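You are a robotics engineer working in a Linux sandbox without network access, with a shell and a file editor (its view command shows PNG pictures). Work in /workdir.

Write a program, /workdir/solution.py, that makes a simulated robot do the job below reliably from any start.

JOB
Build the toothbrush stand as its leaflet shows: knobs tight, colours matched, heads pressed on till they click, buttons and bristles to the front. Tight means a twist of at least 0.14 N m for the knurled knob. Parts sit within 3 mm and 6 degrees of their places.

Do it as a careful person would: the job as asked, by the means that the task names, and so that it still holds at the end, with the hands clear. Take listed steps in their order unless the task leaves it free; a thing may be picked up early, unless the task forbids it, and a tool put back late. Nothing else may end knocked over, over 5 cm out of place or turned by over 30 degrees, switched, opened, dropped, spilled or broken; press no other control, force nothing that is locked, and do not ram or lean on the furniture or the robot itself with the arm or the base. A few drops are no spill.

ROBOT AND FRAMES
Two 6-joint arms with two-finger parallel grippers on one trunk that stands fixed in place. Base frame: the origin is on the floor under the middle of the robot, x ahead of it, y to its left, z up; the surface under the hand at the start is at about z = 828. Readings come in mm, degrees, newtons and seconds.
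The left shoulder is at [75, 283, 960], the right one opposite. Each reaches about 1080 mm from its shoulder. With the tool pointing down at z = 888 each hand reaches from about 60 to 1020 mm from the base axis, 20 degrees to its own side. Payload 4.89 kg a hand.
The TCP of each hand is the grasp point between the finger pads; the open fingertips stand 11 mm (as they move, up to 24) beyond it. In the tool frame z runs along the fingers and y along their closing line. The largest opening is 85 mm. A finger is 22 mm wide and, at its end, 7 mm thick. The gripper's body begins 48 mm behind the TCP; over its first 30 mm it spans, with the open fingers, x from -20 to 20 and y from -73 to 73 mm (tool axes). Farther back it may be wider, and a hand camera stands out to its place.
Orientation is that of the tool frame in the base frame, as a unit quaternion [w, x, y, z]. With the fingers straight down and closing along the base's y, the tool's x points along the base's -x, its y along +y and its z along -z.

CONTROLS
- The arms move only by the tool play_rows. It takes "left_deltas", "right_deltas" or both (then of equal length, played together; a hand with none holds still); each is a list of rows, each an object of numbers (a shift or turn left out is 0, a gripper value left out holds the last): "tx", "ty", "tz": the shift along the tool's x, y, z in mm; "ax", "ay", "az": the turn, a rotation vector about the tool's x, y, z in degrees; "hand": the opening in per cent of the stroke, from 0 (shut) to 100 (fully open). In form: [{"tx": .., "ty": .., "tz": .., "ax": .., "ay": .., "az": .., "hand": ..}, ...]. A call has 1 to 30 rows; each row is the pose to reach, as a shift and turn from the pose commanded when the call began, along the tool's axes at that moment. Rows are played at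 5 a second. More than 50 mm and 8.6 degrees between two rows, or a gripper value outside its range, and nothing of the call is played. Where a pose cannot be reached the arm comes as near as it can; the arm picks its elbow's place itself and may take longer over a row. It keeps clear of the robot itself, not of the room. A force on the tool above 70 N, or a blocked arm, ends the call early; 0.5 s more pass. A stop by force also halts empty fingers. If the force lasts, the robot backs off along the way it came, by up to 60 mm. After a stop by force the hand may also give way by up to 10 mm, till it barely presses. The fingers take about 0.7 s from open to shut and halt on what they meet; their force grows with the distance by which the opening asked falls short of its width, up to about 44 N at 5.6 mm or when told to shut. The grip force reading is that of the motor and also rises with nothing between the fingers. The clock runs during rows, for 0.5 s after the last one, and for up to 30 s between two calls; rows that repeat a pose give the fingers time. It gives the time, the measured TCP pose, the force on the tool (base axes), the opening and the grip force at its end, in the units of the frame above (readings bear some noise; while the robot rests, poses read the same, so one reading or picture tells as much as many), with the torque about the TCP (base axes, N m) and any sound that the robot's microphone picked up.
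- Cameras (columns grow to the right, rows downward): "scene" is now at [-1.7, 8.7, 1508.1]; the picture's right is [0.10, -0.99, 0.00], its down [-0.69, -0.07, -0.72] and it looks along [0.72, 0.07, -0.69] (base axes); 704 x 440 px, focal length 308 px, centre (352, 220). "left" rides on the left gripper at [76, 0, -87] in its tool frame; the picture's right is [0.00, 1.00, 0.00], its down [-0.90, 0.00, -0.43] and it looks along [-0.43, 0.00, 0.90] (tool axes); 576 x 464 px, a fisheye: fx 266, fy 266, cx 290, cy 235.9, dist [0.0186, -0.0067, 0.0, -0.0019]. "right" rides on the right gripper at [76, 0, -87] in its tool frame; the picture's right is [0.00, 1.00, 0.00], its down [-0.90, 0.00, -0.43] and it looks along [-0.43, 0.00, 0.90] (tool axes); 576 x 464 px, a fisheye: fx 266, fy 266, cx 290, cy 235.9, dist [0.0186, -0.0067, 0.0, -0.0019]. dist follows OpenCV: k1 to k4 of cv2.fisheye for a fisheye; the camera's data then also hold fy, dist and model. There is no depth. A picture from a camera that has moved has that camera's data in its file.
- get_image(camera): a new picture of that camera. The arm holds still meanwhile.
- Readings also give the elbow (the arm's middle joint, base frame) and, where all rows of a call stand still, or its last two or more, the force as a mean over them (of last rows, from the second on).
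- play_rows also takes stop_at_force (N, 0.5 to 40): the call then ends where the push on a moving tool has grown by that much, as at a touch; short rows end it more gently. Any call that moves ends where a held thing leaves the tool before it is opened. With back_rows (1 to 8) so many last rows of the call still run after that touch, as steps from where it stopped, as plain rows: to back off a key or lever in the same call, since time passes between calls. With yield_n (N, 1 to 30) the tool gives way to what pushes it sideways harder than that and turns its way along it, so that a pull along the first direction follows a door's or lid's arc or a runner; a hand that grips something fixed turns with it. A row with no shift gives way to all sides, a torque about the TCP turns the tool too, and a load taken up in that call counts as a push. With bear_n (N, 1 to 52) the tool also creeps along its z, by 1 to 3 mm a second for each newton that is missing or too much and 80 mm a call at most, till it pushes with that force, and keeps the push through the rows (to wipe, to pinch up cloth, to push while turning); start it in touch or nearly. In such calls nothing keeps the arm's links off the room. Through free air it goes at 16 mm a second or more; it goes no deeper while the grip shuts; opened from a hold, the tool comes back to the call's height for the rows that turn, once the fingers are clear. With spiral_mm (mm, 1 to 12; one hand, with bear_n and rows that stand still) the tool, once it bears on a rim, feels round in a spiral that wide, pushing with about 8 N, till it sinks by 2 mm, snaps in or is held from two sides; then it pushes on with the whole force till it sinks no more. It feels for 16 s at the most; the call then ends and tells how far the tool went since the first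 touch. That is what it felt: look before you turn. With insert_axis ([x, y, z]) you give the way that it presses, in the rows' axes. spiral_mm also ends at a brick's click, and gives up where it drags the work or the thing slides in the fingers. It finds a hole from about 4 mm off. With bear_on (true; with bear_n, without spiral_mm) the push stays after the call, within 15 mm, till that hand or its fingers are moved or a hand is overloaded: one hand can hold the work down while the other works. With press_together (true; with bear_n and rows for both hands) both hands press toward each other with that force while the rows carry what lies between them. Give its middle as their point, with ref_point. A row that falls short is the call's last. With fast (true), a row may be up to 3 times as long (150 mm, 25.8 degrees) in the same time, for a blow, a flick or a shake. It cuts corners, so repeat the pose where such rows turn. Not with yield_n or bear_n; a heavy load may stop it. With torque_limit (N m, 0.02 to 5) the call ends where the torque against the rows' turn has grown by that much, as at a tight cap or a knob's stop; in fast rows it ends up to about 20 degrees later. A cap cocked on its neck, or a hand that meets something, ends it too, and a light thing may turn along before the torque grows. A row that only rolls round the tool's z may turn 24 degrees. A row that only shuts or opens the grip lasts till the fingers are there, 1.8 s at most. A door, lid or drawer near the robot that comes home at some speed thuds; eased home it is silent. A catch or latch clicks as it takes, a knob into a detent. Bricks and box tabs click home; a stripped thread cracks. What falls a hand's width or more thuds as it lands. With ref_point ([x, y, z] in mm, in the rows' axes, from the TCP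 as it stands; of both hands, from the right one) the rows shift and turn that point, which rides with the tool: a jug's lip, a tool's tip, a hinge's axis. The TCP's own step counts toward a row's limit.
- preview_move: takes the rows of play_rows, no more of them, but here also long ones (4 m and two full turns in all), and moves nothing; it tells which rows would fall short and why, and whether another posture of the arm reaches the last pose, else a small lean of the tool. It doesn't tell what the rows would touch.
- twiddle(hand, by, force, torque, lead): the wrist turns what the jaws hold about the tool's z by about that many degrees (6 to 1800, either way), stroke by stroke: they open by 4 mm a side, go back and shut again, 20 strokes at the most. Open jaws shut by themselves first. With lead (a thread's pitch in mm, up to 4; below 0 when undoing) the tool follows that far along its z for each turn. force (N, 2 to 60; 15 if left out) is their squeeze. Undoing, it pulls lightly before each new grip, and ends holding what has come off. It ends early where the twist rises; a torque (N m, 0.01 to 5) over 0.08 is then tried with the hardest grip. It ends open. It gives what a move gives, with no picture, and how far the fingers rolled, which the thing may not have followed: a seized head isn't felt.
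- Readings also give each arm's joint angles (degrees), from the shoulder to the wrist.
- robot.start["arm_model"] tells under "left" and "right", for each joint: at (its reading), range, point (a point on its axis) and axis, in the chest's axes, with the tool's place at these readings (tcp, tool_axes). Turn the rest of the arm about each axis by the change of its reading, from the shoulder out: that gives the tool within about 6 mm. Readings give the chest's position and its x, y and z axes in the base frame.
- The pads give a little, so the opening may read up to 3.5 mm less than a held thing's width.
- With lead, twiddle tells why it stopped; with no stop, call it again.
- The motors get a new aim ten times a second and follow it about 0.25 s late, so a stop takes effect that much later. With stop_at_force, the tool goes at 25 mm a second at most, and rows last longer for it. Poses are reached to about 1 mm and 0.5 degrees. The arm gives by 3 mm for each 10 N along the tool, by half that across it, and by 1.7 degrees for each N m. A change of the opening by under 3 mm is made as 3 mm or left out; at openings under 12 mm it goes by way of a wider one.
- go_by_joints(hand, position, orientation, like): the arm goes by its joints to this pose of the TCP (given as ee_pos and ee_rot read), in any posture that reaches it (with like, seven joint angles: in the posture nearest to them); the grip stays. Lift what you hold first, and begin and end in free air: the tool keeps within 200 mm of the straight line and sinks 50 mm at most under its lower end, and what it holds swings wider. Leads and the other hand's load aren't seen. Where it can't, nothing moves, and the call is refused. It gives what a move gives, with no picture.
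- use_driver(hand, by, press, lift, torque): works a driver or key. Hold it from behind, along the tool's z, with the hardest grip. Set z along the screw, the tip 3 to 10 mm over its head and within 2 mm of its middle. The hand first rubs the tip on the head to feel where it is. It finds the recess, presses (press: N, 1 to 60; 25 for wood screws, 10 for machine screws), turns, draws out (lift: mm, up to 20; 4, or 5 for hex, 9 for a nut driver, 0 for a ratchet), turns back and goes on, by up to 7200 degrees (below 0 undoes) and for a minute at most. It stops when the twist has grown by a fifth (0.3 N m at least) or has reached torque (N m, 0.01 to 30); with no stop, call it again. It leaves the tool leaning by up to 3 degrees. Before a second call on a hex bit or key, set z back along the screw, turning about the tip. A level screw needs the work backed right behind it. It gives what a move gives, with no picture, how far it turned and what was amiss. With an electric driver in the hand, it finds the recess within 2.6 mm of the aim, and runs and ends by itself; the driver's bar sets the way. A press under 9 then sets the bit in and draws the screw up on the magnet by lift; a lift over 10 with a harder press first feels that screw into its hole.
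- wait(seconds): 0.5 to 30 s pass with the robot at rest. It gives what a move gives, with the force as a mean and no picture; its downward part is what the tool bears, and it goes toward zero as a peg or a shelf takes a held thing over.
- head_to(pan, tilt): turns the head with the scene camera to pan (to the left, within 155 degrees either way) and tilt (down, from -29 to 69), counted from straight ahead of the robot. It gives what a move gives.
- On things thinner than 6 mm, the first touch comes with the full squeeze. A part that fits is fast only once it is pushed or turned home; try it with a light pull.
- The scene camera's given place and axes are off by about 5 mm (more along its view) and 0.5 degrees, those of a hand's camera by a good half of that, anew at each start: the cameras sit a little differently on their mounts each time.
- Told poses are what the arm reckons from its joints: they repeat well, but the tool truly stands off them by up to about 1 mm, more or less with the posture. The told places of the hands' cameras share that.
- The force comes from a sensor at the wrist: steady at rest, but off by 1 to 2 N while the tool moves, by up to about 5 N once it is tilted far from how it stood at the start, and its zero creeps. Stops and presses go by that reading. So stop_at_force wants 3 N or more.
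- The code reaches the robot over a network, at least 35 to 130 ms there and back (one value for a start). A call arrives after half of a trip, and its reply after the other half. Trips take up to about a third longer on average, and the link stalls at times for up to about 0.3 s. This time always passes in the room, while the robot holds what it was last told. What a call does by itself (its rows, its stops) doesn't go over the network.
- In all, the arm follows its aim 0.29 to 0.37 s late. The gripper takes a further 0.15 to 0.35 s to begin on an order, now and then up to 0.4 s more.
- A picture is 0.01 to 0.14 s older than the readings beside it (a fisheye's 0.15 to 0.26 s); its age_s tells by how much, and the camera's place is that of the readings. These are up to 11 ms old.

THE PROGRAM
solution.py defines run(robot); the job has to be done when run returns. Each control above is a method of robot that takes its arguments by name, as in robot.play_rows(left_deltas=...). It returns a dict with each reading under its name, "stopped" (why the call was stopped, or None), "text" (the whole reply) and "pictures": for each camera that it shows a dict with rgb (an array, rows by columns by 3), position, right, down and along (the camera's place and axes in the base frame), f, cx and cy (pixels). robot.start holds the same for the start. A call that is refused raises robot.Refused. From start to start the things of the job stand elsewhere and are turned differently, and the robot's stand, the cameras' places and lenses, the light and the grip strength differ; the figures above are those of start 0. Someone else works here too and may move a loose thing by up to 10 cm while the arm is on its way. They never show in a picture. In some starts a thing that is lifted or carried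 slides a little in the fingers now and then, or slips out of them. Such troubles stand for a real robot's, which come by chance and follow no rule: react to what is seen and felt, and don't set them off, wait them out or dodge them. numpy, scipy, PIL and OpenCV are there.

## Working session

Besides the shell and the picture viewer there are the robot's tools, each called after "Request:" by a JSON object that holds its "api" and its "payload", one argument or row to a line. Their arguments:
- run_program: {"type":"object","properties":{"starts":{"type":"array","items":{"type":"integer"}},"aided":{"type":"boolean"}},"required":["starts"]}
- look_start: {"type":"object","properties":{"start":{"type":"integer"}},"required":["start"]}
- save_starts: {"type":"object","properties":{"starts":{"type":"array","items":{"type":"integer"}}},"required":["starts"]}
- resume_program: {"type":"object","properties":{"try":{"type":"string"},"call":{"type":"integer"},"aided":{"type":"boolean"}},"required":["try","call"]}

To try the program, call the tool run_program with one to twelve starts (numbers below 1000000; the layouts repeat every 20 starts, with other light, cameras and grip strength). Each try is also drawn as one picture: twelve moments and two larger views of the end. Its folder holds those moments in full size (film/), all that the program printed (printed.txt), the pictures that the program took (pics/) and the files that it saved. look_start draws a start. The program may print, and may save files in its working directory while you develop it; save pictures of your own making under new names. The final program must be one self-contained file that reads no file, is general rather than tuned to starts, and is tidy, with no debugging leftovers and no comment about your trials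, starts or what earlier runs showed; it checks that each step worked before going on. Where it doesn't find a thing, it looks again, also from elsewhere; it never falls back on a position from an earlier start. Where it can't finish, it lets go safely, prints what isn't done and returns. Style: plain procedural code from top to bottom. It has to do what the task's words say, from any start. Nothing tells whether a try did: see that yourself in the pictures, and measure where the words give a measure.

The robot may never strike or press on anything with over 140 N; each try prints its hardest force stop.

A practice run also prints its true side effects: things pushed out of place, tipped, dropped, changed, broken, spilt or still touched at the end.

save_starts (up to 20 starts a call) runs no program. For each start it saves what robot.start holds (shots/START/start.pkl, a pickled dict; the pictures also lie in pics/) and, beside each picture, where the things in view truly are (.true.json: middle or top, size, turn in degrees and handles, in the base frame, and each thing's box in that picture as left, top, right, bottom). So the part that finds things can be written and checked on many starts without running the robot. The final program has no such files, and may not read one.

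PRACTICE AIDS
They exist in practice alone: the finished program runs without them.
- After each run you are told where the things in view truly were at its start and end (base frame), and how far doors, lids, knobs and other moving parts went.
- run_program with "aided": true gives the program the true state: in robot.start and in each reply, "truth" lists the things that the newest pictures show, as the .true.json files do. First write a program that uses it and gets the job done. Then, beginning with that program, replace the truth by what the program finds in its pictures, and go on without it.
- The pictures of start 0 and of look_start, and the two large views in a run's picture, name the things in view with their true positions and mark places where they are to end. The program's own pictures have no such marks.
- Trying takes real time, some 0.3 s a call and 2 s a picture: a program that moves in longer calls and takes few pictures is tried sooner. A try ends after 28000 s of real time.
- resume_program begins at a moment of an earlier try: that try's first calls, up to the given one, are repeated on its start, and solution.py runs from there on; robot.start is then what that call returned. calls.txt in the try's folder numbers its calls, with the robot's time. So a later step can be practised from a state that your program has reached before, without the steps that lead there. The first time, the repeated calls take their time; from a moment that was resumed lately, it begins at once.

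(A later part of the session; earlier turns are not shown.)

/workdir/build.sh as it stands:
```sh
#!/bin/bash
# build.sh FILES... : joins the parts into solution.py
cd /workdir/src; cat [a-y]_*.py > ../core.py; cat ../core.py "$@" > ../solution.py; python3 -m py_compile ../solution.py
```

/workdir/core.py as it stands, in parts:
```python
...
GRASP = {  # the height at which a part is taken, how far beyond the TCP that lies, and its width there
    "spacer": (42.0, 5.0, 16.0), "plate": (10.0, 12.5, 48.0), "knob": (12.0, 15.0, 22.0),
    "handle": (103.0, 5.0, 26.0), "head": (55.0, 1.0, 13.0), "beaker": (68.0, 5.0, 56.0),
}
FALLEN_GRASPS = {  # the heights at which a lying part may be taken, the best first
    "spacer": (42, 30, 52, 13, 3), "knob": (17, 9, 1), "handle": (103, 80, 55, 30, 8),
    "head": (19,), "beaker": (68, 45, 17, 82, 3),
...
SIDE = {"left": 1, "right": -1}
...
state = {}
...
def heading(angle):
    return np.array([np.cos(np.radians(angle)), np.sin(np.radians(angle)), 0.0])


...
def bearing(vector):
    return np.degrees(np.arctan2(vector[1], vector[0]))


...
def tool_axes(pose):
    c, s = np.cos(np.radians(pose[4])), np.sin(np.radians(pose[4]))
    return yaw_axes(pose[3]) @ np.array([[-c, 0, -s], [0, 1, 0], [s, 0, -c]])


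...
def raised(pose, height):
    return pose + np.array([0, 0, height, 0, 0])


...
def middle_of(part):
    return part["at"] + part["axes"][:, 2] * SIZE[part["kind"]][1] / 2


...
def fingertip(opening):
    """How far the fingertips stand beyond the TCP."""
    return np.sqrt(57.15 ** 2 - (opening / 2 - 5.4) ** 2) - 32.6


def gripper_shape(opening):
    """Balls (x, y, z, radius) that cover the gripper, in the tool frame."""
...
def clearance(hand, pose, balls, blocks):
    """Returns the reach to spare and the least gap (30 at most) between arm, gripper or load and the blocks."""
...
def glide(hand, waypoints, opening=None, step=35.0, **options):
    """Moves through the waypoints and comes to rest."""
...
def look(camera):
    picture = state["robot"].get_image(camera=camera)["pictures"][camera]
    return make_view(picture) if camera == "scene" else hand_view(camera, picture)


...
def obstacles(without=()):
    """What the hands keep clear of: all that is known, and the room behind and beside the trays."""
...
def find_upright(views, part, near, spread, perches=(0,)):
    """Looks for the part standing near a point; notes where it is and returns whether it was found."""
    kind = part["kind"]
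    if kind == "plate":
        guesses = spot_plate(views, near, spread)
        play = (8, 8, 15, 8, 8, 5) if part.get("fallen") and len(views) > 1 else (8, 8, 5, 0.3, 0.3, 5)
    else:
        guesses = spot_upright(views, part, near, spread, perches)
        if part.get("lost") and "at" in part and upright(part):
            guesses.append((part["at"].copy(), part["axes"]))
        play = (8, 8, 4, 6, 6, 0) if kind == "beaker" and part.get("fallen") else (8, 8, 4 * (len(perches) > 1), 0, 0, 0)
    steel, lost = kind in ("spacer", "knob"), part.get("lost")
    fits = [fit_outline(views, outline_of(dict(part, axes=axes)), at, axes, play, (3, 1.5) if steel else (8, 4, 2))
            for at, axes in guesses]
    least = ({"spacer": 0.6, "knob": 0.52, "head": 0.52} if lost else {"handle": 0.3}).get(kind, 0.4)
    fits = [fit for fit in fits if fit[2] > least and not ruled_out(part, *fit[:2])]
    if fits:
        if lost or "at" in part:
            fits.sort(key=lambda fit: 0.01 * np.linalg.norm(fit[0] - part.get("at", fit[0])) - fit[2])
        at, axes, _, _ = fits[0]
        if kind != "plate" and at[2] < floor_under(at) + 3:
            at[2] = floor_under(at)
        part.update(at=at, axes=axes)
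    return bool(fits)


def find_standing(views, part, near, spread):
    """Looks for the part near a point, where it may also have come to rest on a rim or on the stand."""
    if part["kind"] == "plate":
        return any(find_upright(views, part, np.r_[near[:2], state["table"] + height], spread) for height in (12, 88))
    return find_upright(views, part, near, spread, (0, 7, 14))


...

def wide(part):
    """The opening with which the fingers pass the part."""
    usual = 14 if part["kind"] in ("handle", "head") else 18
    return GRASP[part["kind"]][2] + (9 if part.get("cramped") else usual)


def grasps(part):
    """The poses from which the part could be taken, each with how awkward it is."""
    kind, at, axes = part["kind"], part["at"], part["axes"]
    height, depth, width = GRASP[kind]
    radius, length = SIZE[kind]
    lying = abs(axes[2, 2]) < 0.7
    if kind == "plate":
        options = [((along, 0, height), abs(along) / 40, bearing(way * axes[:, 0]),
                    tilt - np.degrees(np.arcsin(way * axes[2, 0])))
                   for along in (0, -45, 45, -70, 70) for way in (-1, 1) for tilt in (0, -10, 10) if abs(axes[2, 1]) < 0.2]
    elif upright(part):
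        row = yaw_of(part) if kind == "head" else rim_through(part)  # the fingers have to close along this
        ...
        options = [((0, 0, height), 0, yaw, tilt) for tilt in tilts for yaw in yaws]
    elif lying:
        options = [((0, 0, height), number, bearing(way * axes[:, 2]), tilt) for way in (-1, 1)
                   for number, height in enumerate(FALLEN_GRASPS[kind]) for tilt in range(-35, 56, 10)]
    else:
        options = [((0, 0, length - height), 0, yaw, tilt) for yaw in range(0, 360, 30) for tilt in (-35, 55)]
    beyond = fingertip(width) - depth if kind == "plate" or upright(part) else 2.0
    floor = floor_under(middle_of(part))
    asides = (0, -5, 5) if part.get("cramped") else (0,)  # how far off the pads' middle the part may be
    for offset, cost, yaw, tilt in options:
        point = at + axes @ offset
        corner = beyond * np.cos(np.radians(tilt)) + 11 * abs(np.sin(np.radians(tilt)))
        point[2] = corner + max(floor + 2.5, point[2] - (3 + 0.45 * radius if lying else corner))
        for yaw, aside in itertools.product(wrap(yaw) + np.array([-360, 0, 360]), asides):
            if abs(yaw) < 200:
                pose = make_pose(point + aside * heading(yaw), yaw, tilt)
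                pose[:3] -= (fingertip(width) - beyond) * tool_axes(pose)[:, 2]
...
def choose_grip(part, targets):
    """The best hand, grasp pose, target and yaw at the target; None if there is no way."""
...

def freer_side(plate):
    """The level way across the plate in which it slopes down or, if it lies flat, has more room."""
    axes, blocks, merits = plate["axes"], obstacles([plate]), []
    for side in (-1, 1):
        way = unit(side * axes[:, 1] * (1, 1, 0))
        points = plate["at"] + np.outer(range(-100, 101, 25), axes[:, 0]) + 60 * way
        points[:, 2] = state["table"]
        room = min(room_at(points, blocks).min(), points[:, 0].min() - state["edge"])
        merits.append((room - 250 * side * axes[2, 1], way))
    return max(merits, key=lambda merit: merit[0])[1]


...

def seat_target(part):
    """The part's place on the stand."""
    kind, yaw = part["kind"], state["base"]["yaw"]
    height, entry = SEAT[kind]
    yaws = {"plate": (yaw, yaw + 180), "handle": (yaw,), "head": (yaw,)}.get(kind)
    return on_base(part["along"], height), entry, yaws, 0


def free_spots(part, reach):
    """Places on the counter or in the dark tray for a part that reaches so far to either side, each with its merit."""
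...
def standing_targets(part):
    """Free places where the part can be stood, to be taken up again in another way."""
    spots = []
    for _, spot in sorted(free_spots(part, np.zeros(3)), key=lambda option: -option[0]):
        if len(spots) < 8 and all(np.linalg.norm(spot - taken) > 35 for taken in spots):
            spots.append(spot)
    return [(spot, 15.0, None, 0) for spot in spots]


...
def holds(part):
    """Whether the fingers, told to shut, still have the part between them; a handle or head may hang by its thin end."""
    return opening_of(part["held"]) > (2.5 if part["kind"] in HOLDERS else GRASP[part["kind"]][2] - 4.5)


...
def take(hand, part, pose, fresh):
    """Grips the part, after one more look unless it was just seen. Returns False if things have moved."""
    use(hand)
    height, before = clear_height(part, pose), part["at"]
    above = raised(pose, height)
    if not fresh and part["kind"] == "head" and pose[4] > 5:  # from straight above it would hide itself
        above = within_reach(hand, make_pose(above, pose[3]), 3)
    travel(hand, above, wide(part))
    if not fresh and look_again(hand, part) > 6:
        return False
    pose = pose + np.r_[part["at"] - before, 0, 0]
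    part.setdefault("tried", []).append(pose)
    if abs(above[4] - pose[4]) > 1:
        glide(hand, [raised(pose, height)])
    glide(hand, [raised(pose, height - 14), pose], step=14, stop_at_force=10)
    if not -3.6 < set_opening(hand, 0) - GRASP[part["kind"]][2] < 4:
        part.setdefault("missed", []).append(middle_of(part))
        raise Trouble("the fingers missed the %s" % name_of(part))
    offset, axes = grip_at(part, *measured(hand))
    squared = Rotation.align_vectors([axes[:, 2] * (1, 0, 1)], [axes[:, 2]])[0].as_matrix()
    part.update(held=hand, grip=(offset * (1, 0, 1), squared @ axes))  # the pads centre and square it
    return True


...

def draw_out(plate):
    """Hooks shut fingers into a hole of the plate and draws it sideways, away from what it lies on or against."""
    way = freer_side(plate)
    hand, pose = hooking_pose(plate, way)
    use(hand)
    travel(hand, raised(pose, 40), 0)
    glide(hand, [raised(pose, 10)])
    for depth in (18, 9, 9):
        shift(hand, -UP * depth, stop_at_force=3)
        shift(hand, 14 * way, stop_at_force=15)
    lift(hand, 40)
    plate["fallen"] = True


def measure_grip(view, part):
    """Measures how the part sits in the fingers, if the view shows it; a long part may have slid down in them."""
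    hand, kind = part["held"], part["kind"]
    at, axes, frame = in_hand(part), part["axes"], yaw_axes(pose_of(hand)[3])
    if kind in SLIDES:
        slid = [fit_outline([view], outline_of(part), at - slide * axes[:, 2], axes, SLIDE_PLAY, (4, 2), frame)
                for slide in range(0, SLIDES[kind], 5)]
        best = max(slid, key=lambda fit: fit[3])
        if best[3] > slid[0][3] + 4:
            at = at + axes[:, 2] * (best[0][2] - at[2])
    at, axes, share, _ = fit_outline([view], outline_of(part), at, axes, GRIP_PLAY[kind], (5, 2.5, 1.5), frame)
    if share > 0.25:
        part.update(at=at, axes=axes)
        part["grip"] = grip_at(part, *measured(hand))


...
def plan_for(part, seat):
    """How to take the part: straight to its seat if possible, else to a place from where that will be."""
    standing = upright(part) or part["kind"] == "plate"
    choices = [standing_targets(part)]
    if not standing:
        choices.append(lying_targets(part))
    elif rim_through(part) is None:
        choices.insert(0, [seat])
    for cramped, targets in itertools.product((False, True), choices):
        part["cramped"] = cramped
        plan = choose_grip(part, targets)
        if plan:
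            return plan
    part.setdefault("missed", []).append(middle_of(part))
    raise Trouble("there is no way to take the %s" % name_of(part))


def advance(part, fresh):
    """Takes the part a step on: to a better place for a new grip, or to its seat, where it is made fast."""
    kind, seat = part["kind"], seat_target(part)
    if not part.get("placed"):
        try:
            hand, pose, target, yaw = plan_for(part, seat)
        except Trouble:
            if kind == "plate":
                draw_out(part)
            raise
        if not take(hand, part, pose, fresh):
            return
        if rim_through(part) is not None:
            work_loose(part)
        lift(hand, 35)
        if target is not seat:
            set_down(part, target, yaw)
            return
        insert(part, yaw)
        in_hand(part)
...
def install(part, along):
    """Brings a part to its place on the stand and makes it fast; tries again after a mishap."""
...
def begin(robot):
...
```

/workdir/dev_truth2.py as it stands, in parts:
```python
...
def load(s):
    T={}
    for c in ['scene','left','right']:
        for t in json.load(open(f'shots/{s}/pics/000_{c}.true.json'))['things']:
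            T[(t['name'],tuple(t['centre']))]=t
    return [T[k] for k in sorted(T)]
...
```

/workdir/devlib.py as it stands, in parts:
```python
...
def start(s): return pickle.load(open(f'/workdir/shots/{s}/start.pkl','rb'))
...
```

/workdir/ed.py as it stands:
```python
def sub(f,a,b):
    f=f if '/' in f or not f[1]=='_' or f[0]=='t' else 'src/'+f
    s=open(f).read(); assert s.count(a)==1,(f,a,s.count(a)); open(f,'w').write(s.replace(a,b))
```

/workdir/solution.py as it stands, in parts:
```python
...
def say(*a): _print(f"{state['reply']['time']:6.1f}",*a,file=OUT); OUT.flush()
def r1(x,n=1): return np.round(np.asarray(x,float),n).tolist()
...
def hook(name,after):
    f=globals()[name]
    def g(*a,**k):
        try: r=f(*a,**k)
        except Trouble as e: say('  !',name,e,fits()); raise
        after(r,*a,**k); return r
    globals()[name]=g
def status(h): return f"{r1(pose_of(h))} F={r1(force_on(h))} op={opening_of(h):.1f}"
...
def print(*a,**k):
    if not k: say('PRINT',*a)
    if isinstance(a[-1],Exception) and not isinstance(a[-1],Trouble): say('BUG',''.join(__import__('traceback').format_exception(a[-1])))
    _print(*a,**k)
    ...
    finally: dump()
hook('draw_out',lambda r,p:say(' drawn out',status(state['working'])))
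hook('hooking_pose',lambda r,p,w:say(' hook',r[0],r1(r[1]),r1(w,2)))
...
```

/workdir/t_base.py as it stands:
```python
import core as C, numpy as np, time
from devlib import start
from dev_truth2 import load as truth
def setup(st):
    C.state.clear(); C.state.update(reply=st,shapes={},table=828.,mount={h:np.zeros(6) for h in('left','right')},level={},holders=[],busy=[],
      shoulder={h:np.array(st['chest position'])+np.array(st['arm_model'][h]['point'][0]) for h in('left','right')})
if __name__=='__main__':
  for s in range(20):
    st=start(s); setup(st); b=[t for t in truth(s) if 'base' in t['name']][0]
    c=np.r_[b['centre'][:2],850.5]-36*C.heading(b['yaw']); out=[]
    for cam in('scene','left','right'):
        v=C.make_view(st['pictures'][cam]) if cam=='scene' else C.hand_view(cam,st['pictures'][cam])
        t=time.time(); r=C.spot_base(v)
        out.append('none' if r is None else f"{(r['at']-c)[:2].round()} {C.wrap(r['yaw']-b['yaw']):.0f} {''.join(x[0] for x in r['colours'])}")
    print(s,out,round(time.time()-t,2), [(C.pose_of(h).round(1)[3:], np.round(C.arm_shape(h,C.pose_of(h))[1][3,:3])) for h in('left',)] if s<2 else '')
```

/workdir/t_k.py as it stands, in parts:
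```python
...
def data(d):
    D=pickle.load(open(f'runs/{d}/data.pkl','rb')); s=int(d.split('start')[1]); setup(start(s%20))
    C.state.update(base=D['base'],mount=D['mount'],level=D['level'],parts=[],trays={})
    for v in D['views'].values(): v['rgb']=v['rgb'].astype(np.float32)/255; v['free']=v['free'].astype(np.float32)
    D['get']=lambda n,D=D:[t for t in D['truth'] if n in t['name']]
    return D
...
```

```bash
cd /workdir && cat > t_y.py <<'EOF'
from ed import sub
import re
s=open('src/h_plan.py').read()
a=s.index('def freer_side'); b=s.index('def seat_target'); open('src/h_plan.py','w').write(s[:a]+s[b:])
s=open('src/i_handle.py').read()
a=s.index('def draw_out'); b=s.index('def measure_grip'); open('src/i_handle.py','w').write(s[:a]+s[b:])
sub('i_handle.py','''        try:
            hand, pose, target, yaw = plan_for(part, seat)
        except Trouble:
            if kind == "plate":
                draw_out(part)
            raise
''','''        hand, pose, target, yaw = plan_for(part, seat)
''')
sub('a_head.py','''"beaker": (68.0, 5.0, 56.0),
}
''','''"beaker": (68.0, 5.0, 56.0),
}
WEB_GRASP = (2.5, 24.0, 27.0)  # the same for the plate, taken with a finger in each of its middle holes
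''')
sub('h_plan.py','''def wide(part):
    """The opening with which the fingers pass the part."""
    usual = 14 if part["kind"] in ("handle", "head") else 18
    return GRASP[part["kind"]][2] + (9 if part.get("cramped") else usual)
''','''def by_web(part):
    """A plate whose edges can't be got at is taken by the web between two holes."""
    return part["kind"] == "plate" and bool(part.get("cramped"))


def grasp_of(part):
    return WEB_GRASP if by_web(part) else GRASP[part["kind"]]


def wide(part):
    """The opening with which the fingers pass the part."""
    usual = 14 if part["kind"] in ("handle", "head") else 18
    return grasp_of(part)[2] + (9 + 2 * by_web(part) if part.get("cramped") else usual)
''')
sub('h_plan.py','height, depth, width = GRASP[kind]','height, depth, width = grasp_of(part)')
sub('h_plan.py','''    if kind == "plate":
        options = [((along''','''    if by_web(part):
        options = [((0, 0, height), 0, bearing(way * axes[:, 1]), -np.degrees(np.arcsin(way * axes[2, 1])))
                   for way in (-1, 1)]
    elif kind == "plate":
        options = [((along''')
sub('h_plan.py','asides = (0, -5, 5) if part.get("cramped") else (0,)','asides = (0, -5, 5) if part.get("cramped") and kind != "plate" else (0,)')
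sub('h_plan.py','''    spots = []
    for _, spot in sorted(free_spots(part, np.zeros(3)), key=lambda option: -option[0]):
        if len(spots) < 8 and all(np.linalg.norm(spot - taken) > 35 for taken in spots):
            spots.append(spot)
    return [(spot, 15.0, None, 0) for spot in spots]
''','''    plate, targets = part["kind"] == "plate", []
    options = [(merit, spot, (yaw, yaw + 180) if plate else None) for yaw in (range(0, 180, 15) if plate else [0])
               for merit, spot in free_spots(part, 100 * plate * heading(yaw))]
    for _, spot, yaws in sorted(options, key=lambda option: -option[0]):
        if len(targets) < 8 and all(np.linalg.norm(spot - target[0]) > 35 for target in targets):
            targets.append((spot, 15.0, yaws, 0))
    return targets
''')
sub('i_handle.py','else GRASP[part["kind"]][2] - 4.5)','else grasp_of(part)[2] - 4.5)')
sub('i_handle.py','- GRASP[part["kind"]][2] < 4','- grasp_of(part)[2] < 4')
sub('i_handle.py','''    glide(hand, [raised(pose, height - 14), pose], step=14, stop_at_force=10)
''','''    entry = pose - np.r_[12 * tool_axes(pose)[:, 2], 0, 0] if by_web(part) else raised(pose, height - 14)
    glide(hand, [entry, pose], step=14, stop_at_force=10)
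''')
sub('i_handle.py','''    for cramped, targets in itertools.product((False, True), choices):
        part["cramped"] = cramped
        plan = choose_grip(part, targets)
''','''    for cramped, targets in itertools.product((False, True), choices):
        part["cramped"] = cramped
        plan = choose_grip(part, choices[-1] if by_web(part) else targets)
''')
s=open('src/dev.txt').read()
s=s[:s.index("hook('draw_out'")]; open('src/dev.txt','w').write(s)
EOF
python3 t_y.py && cat > src/z_res.py <<'EOF'
def build():
    D=pickle.load(open('/workdir/runs/032_start154/data.pkl','rb')); k=D['views'][43]
    state.update(mount=D['mount'],trays=D['trays'],table=D['table'],base=k['base'],parts=k['parts'],working=k['hand'],edge=505,holders=[])
    p=state['parts'][k['part']]; state['DEVPART']=k['part']
    find_standing([dict(q,rgb=cv2.imdecode(q['png'],1).astype(np.float32)/255,free=np.ones((464,576),np.float32)) for q in D['views'][39:44]],p,middle_of(p),25)
    hook('set_opening',lambda r,h,by,**k:(look(h),say('  opening',r1(by),r,status(h),[(t['centre'],t['tilt']) for t in state['LT'] if 'plate' in t['name']])))
    hook('lift',lambda r,h,by,**k:(look(h),say('  lift',r1(by),r,status(h),[(t['centre'],t['tilt']) for t in state['LT'] if 'plate' in t['name']])))
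    p['lost']=False; p['fallen']=True
    advance(p,True)
def withdraw(): pass
EOF
./build.sh dev.txt z_res.py && python3 - <<'EOF'
import pickle,numpy as np,time
from core import *
import core
D=pickle.load(open('/workdir/runs/032_start154/data.pkl','rb')); k=D['views'][43]
st=pickle.load(open('shots/0/start.pkl','rb'))
class R: start=st
begin(R)
state.update(mount=D['mount'],trays=D['trays'],table=D['table'],base=k['base'],parts=k['parts'],working=k['hand'],edge=505,holders=[])
p=state['parts'][k['part']]
print(p['at'],p['axes'].round(2))
t=time.time(); r=plan_for(p,seat_target(p)); print(r,p['cramped'],time.time()-t)
for pose,c in grasps(p): print(pose.round(1),c,[clearance(h,pose,gripper_shape(38),obstacles([p])) for h in SIDE])
print(standing_targets(p))
EOF
```

```text
[616.34265318  72.56455559 841.57215596] [[-0.18  0.85 -0.5 ]
 [-0.98 -0.16  0.09]
 [-0.    0.51  0.86]]
('left', array([603.14182716,  75.02178737, 864.4183496 , -10.60027061,
       -30.44435984]), (array([570.95945377,  74.47036469, 827.43681301]), 15.0, (90, 270), 0), np.float64(0.0)) True 0.17913246154785156
[ 603.1   75.   864.4 -190.6   30.4] 5.662470304615507 [(np.float64(2.5740418435448476), np.float64(5.688008263880645)), (np.float64(-277.82513493010083), np.float64(5.688008263880645))]
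[603.1  75.  864.4 169.4  30.4] 4.8992508209417664 [(np.float64(-102.57404184354513), np.float64(5.688008263880645)), (np.float64(177.825134930101), np.float64(5.688008263880645))]
[603.1  75.  864.4 -10.6 -30.4] 2.040860562778636 [(np.float64(182.3982442228637), np.float64(5.688008263880645)), (np.float64(244.81293367368346), np.float64(5.688008263880645))]
[(array([570.95945377,  74.47036469, 827.43681301]), 15.0, (90, 270), 0), (array([550.95945377,  34.47036469, 827.43681301]), 15.0, (90, 270), 0), (array([550.95945377,  -5.52963531, 827.43681301]), 15.0, (90, 270), 0)]
```

Request:
{"api": "resume_program", "payload": {
  "try": "032_start154",
  "call": 97,
  "aided": true
}}

```text
start 154: the program ran to its end; ended at 183 s after 4 calls; force stops 0; side effects: tb rack is still touched; picture: runs/035_start154/film.png
truly, at the start (base frame, mm): toothbrush stand base middle [667.0, 31.0, 876.0], turned -101.0 degrees; spacer tube middle [588.0, 278.0, 859.0], turned -157.0 degrees; spacer tube middle [621.0, 439.0, 859.0], turned -12.0 degrees; bamboo rack plate middle [743.0, 356.0, 850.0], turned -92.0 degrees; rinsing beaker middle [646.0, 294.0, 874.0], turned -92.0 degrees; blue brush handle middle [714.0, -321.0, 907.0], turned -90.0 degrees; pink brush handle middle [714.0, -197.0, 907.0], turned -90.0 degrees; green brush handle middle [714.0, -383.0, 907.0], turned -90.0 degrees; orange brush handle middle [714.0, -259.0, 907.0], turned -90.0 degrees; knurled knob middle [606.0, 390.0, 841.0], turned -96.0 degrees; knurled knob middle [679.0, 388.0, 841.0], turned -92.0 degrees; blue brush head middle [617.0, -259.0, 866.0], turned -90.0 degrees; pink brush head middle [617.0, -383.0, 866.0], turned -90.0 degrees; green brush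 head middle [617.0, -197.0, 866.0], turned -90.0 degrees; orange brush head middle [617.0, -321.0, 866.0], turned -90.0 degrees; toothbrush tray middle [664.0, -290.0, 841.0], turned -90.0 degrees
truly, at the end (base frame, mm): toothbrush stand base middle [667.0, 31.0, 876.0], turned -101.0 degrees; spacer tube middle [654.0, -38.0, 877.0], turned -160.0 degrees; spacer tube middle [693.0, 171.0, 877.0], turned -11.0 degrees; bamboo rack plate middle [615.0, 73.0, 845.0], turned -101.0 degrees; rinsing beaker middle [646.0, 294.0, 874.0], turned -92.0 degrees; blue brush handle middle [714.0, -321.0, 907.0], turned -90.0 degrees; pink brush handle middle [714.0, -197.0, 907.0], turned -90.0 degrees; green brush handle middle [714.0, -383.0, 907.0], turned -90.0 degrees; orange brush handle middle [714.0, -259.0, 907.0], turned -90.0 degrees; knurled knob middle [679.0, 388.0, 841.0], turned -92.0 degrees; blue brush head middle [617.0, -259.0, 866.0], turned -90.0 degrees; pink brush head middle [617.0, -383.0, 866.0], turned -90.0 degrees; green brush head middle [617.0, -197.0, 866.0], turned -90.0 degrees; orange brush head middle [617.0, -321.0, 866.0], turned -90.0 degrees; reading glasses middle [860.0, 100.0, 849.0], turned -78.0 degrees; top centre bench drawer middle [750.0, 202.0, 682.0], slid to 0.0 (shut 0.0, open 380.0)
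truly, parts that move: top centre bench drawer slides from 0 (shut) to 380 (open) mm: 0 at the start, 0 to 0 on the way, 0 at the end
Stopped: the fingers missed the plate
Not done: plate, knob, knob, blue handle, pink handle, green handle, orange handle, blue head, pink head, green head, orange head, beaker
```

```bash
cd /workdir && cat runs/035*/out.txt | cut -c1-300; cat t_n.py; ls runs/035*/ runs/035*/pics
```

```text
 175.9  find plate True [618.0, 72.3, 842.1]  0.73(686) v-1
 175.9  plan None
 175.9  plan None
 175.9  plan ('left', [603.0, 75.0, 864.0, -11.0, -36.0], 0, [571.0, 74.0, 827.0], 0)
 183.4   opening 0.0 16.8 [603.2, 74.5, 863.1, -10.5, -36.0] F=[-1.8, 1.5, 1.3] op=16.8 [([615.0, 73.0, 845.0], 145)]
 183.4   ! take the fingers missed the plate 
 183.4 PRINT Stopped: the fingers missed the plate
 183.4 PRINT Not done: plate, knob, knob, blue handle, pink handle, green handle, orange handle, blue head, pink head, green head, orange head, beaker
 183.4 END
import core as C, numpy as np, pickle, cv2, sys, copy
from t_base import setup
from devlib import start
def load(d):
    D=pickle.load(open(f'runs/{d}/data.pkl','rb')); s=int(d.split('start')[1]); setup(start(s%20))
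    C.state.update(mount=D['mount'],trays=D['trays'],table=D['table']); return D
def view(D,n,state=True):
    k=D['views'][n]; v={a:b for a,b in k.items() if a not in ('png','free','parts','base')}
    v['rgb']=cv2.imdecode(k['png'],1).astype(np.float32)/255
    v['free']=np.unpackbits(k['free'])[:v['rgb'][...,0].size].reshape(v['rgb'].shape[:2]).astype(np.float32)
    if state:
        C.state['parts']=copy.deepcopy(k['parts']); C.state['base']=copy.deepcopy(k['base'])
    return v
def cur(D,n): return C.state['parts'][D['views'][n]['part']]
def show(rgb,g=0.7): return (255*np.clip(rgb,0,1)**g).astype(np.uint8)[:,:,::-1].copy()
def tile(ims,cols,out='v/a.png'):
    ims=list(ims)
    while len(ims)%cols: ims.append(ims[0]*0)
    cv2.imwrite(out,np.vstack([np.hstack(ims[i:i+cols]) for i in range(0,len(ims),cols)]))
def label(im,t): cv2.putText(im,str(t),(5,15),0,.5,(0,255,255),1); return im
def sheet(D,ns,cols=3,scale=1):
    tile([label(cv2.resize(show(view(D,n,False)['rgb']),None,fx=scale,fy=scale,interpolation=cv2.INTER_AREA),f"{n} {D['views'][n]['tag']}") for n in ns],cols)
def draw(v,outline,at,axes,reach=2,k=3,w=190,h=240):
    im=cv2.resize(show(v['rgb']),None,fx=k,fy=k,interpolation=cv2.INTER_CUBIC); P=[]
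    for s in outline(v,at,axes):
        if not len(s[0]): continue
        n,o,f,sight=C.find_edges(v,s,reach)
        for p,q,ok in zip(C.project(v,s[0]),C.project(v,s[0]+n*o[:,None]),f):
            cv2.circle(im,tuple(((p+.5)*k).astype(int)),1,(0,0,255),-1); P.append((p+.5)*k)
            if ok: cv2.circle(im,tuple(((q+.5)*k).astype(int)),1,(0,255,255),-1)
    c=np.clip((np.min(P,0)+np.max(P,0))/2,(w,h),np.array(im.shape[1::-1])-(w,h)).astype(int); return im[c[1]-h:c[1]+h,c[0]-w:c[0]+w].copy()
def tr(v,part):
    c=[t for t in (v['truth'] or []) if part['kind'] in t['name'] and part.get('colour','') in t['name'] and 'tray' not in t['name']]
    if not c: return None
    mid=part['at']+part['axes'][:,2]*C.SIZE[part['kind']][1]/2
    return min(c,key=lambda t:np.linalg.norm(t['centre']-mid))
def named(v,n): return [t for t in (v['truth'] or []) if n in t['name']]
if __name__=='__main__':
    D=load(sys.argv[1]); sheet(D,[int(a) for a in sys.argv[2:]])
runs/035_start154/:
calls.txt
data.pkl
film
film.png
out.txt
pics
printed.txt
solution.py

runs/035_start154/pics:
122_left.json
122_left.png
126_left.json
126_left.png
```

```bash
cd /workdir && python3 - <<'EOF'
import cv2,numpy as np
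ims=[cv2.imread(f'runs/035_start154/pics/{n}_left.png') for n in (122,126)]
cv2.imwrite('v/a.png',np.hstack([cv2.resize(i[100:464,100:480],None,fx=2,fy=2,interpolation=cv2.INTER_CUBIC) for i in ims]))
EOF
```

```text
(no output)
```

View /workdir/v/a.png

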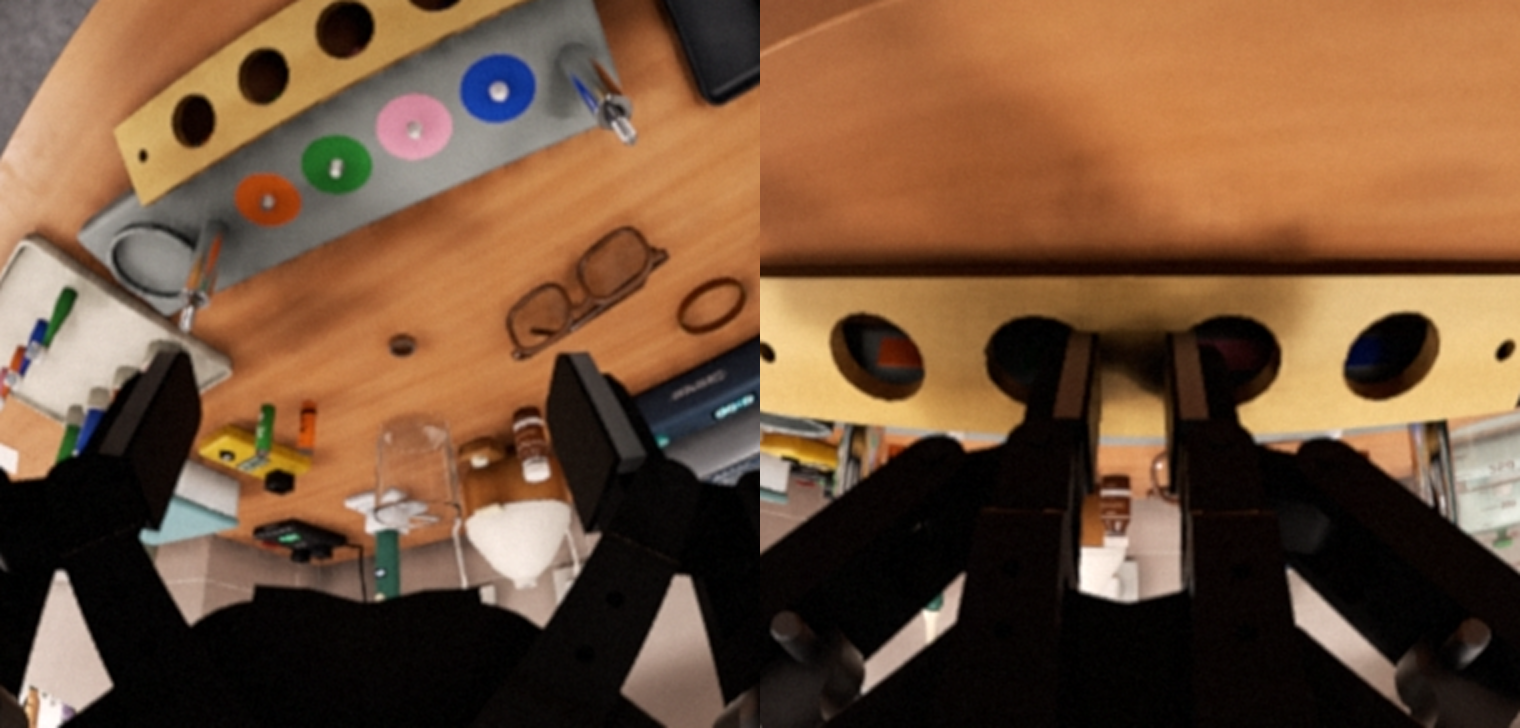

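```bash
cd /workdir && cat > t_y.py <<'EOF'
from ed import sub
sub('a_head.py','WEB_GRASP = (2.5, 24.0, 27.0)','WEB_GRASP = (2.5, 24.5, 17.0)')
sub('h_plan.py','''    return grasp_of(part)[2] + (9 + 2 * by_web(part) if part.get("cramped") else usual)''','''    return grasp_of(part)[2] + (21 if by_web(part) else 9 if part.get("cramped") else usual)''')
sub('z_res.py','''    advance(p,True)
''','''    install(p,0.0)
''')
EOF
python3 t_y.py && ./build.sh dev.txt z_res.py && python3 -c "
from core import *
print(fingertip(17),fingertip(38))"
```

```text
24.465861072974263 22.90822011197981
```

Request:
{"api": "resume_program", "payload": {
  "try": "032_start154",
  "call": 97,
  "aided": true
}}

```text
start 154: the program ran to its end; ended at 302 s after 78 calls; force stops 0; side effects: none; picture: runs/036_start154/film.png
truly, at the start (base frame, mm): toothbrush stand base middle [667.0, 31.0, 876.0], turned -101.0 degrees; spacer tube middle [588.0, 278.0, 859.0], turned -157.0 degrees; spacer tube middle [621.0, 439.0, 859.0], turned -12.0 degrees; bamboo rack plate middle [743.0, 356.0, 850.0], turned -92.0 degrees; rinsing beaker middle [646.0, 294.0, 874.0], turned -92.0 degrees; blue brush handle middle [714.0, -321.0, 907.0], turned -90.0 degrees; pink brush handle middle [714.0, -197.0, 907.0], turned -90.0 degrees; green brush handle middle [714.0, -383.0, 907.0], turned -90.0 degrees; orange brush handle middle [714.0, -259.0, 907.0], turned -90.0 degrees; knurled knob middle [606.0, 390.0, 841.0], turned -96.0 degrees; knurled knob middle [679.0, 388.0, 841.0], turned -92.0 degrees; blue brush head middle [617.0, -259.0, 866.0], turned -90.0 degrees; pink brush head middle [617.0, -383.0, 866.0], turned -90.0 degrees; green brush head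 middle [617.0, -197.0, 866.0], turned -90.0 degrees; orange brush head middle [617.0, -321.0, 866.0], turned -90.0 degrees; toothbrush tray middle [664.0, -290.0, 841.0], turned -90.0 degrees
truly, at the end (base frame, mm): toothbrush stand base middle [667.0, 31.0, 876.0], turned -101.0 degrees; spacer tube middle [654.0, -38.0, 877.0], turned -160.0 degrees; spacer tube middle [693.0, 171.0, 877.0], turned -11.0 degrees; bamboo rack plate middle [673.0, 66.0, 909.0], turned -100.0 degrees; rinsing beaker middle [646.0, 294.0, 874.0], turned -92.0 degrees; blue brush handle middle [714.0, -321.0, 907.0], turned -90.0 degrees; pink brush handle middle [714.0, -197.0, 907.0], turned -90.0 degrees; green brush handle middle [714.0, -383.0, 907.0], turned -90.0 degrees; orange brush handle middle [714.0, -259.0, 907.0], turned -90.0 degrees; knurled knob middle [606.0, 390.0, 841.0], turned -96.0 degrees; knurled knob middle [679.0, 388.0, 841.0], turned -92.0 degrees; blue brush head middle [617.0, -259.0, 866.0], turned -90.0 degrees; pink brush head middle [617.0, -383.0, 866.0], turned -90.0 degrees; green brush head middle [617.0, -197.0, 866.0], turned -90.0 degrees; orange brush head middle [617.0, -321.0, 866.0], turned -90.0 degrees; reading glasses middle [860.0, 100.0, 849.0], turned -78.0 degrees
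truly, parts that move: top centre bench drawer slides from 0 (shut) to 380 (open) mm: 0 at the start, 0 to 0 on the way, 0 at the end
Mishap: the plate is not where it was
Not done: knob, knob, blue handle, pink handle, green handle, orange handle, blue head, pink head, green head, orange head, beaker
```

```bash
cd /workdir && cat runs/036*/out.txt | cut -c1-260
```

```text
 175.9  find plate True [618.0, 72.3, 842.1]  0.73(686) v-1
 175.9 INSTALL plate 0.0 cpu 1
 175.9  plan None
 175.9  plan None
 175.9  plan ('left', [602.0, 75.0, 864.0, -11.0, -36.0], 0, [571.0, 74.0, 827.0], 0)
 178.6  find plate False [618.0, 72.3, 842.1] err [0.6, -1.2, 0.4] yaw 0.5 lean 36.3/144 0.12(22) v0
 178.6   ! take the plate is not where it was 
 178.6 PRINT Mishap: the plate is not where it was
 178.6 RECOVER [602.5, 75.0, 912.1, -10.7, -36.2] F=[-0.4, 0.6, 1.1] op=38.5
 181.4   opening 38.5 38.5 [602.6, 75.0, 912.1, -10.7, -36.2] F=[-0.6, 0.7, 0.8] op=38.5 [([615.0, 74.0, 845.0], 144)]
 183.5   lift 60.0 None [602.4, 75.0, 971.5, -10.7, -36.2] F=[-1.1, 0.8, 0.0] op=38.5 [([615.0, 74.0, 845.0], 144)]
 185.5  stand True [673.6, 65.2, 849.9] -100.49 1.00(192) 1.00(192)
 191.5  inspect plate False False [-55.6, 7.1, -62.8] err [0.6, -1.2, 0.4] yaw 0.5 lean 36.3/144 z -3.0 0.05(27) v5
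 201.9  find plate True [617.1, 72.4, 843.1] err [-0.1, -1.2, 1.5] yaw 0.4 lean 32.4/144 0.75(422) v8
 222.0  find plate True [617.8, 72.2, 842.1] err [0.5, -1.4, 0.3] yaw 0.5 lean 36.4/144 0.73(683) v13
 222.0  examined True err [0.5, -1.4, 0.3] yaw 0.5 lean 36.4/144 [-0.58, 0.11, 0.81]
 222.0  plan None
 222.0  plan None
 222.0  plan ('left', [602.0, 75.0, 864.0, -11.0, -36.0], 0, [571.0, 74.0, 827.0], 0)
 231.7   opening 0.0 16.8 [602.9, 75.8, 863.6, -11.0, -36.2] F=[-0.9, 1.0, 0.4] op=16.8 [([615.0, 74.0, 845.0], 144)]
 231.7  took True [602.9, 75.8, 863.6, -11.0, -36.2] F=[-0.9, 1.0, 0.4] op=16.8
 233.7   lift 35.0 None [601.8, 76.0, 898.4, -11.0, -36.2] F=[-0.4, 0.9, 0.3] op=16.8 [([614.0, 74.0, 880.0], 144)]
 238.9  down 4 N left 14.3 [571.9, 73.5, 854.1, 0.3, -0.1] F=[0.9, 1.0, 0.8] op=16.4
 240.4   opening 38.0 38.5 [571.9, 73.6, 854.0, 0.3, -0.1] F=[0.5, 0.5, 0.5] op=38.5 [([571.0, 74.0, 832.0], 180)]
 241.8   lift 43.7 None [572.0, 73.5, 897.9, 0.3, -0.1] F=[-0.1, 0.3, 0.2] op=38.5 [([571.0, 74.0, 832.0], 180)]
 251.7  find plate True [571.2, 73.1, 827.9] err [0.3, -0.9, -0.1] yaw 0.5 lean 0.6/180 0.53(298) v20
 271.8  find plate True [571.2, 73.0, 828.0] err [0.2, -0.9, -0.0] yaw 0.5 lean 0.1/180 0.55(519) v25
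 271.8  examined True err [0.2, -0.9, -0.0] yaw 0.5 lean 0.1/180 [0.0, 0.0, 1.0]
 271.8  plan ('left', [571.0, 73.0, 851.0, 90.0, 0.0], 80, [674.0, 65.0, 905.0], 0)
 285.3   opening 0.0 47.9 [570.6, 73.2, 851.3, 90.8, 0.1] F=[0.3, 0.4, 1.1] op=47.9 [([571.0, 74.0, 832.0], 180)]
 285.3  took True [570.6, 73.2, 851.3, 90.8, 0.1] F=[0.3, 0.4, 1.1] op=47.9
 287.4   lift 35.0 None [570.8, 73.1, 886.3, 90.8, 0.1] F=[0.3, -0.1, -0.6] op=47.9 [([571.0, 74.0, 867.0], 180)]
 290.9  stand True [673.4, 65.0, 849.9] -100.58 0.98(161)
 290.9  grip [0.1, -0.4, 23.4] err [0.4, -1.2, -0.6] yaw 0.1 lean 0.6/180 0.63(102) v28
 295.7  poise miss [0.5, -0.4, -0.1] [672.7, 65.7, 950.9, 79.9, 0.4] F=[0.0, 0.1, 0.2] op=47.9
 297.0  down 3 N left -0.1 [672.9, 65.5, 941.7, 79.9, 0.4] F=[0.5, 0.0, 0.2] op=47.9
 297.0  grip [-0.3, -0.3, 23.4] err [0.1, -0.4, 0.3] yaw -0.4 lean 0.3/180 0.82(135) v29
 298.8  down 4 N left 2.7 [672.8, 65.7, 928.1, 79.9, 0.4] F=[-0.3, 0.5, 1.6] op=47.9
 300.3   opening 66.0 66.5 [672.8, 65.7, 928.2, 79.9, 0.4] F=[-0.2, 0.6, 0.9] op=66.5 [([673.0, 66.0, 909.0], 180)]
 301.8   lift 46.5 None [672.9, 65.8, 974.7, 79.9, 0.3] F=[-0.4, 0.2, 0.5] op=66.5 [([673.0, 66.0, 909.0], 180)]
 301.8  inspect plate True True [-0.5, 0.4, 0.0] err [-0.1, -0.6, -0.1] yaw -0.3 lean 0.3/180 z 0.1 0.84(158) v32
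 301.8 PRINT Not done: knob, knob, blue handle, pink handle, green handle, orange handle, blue head, pink head, green head, orange head, beaker
 301.8 END
```

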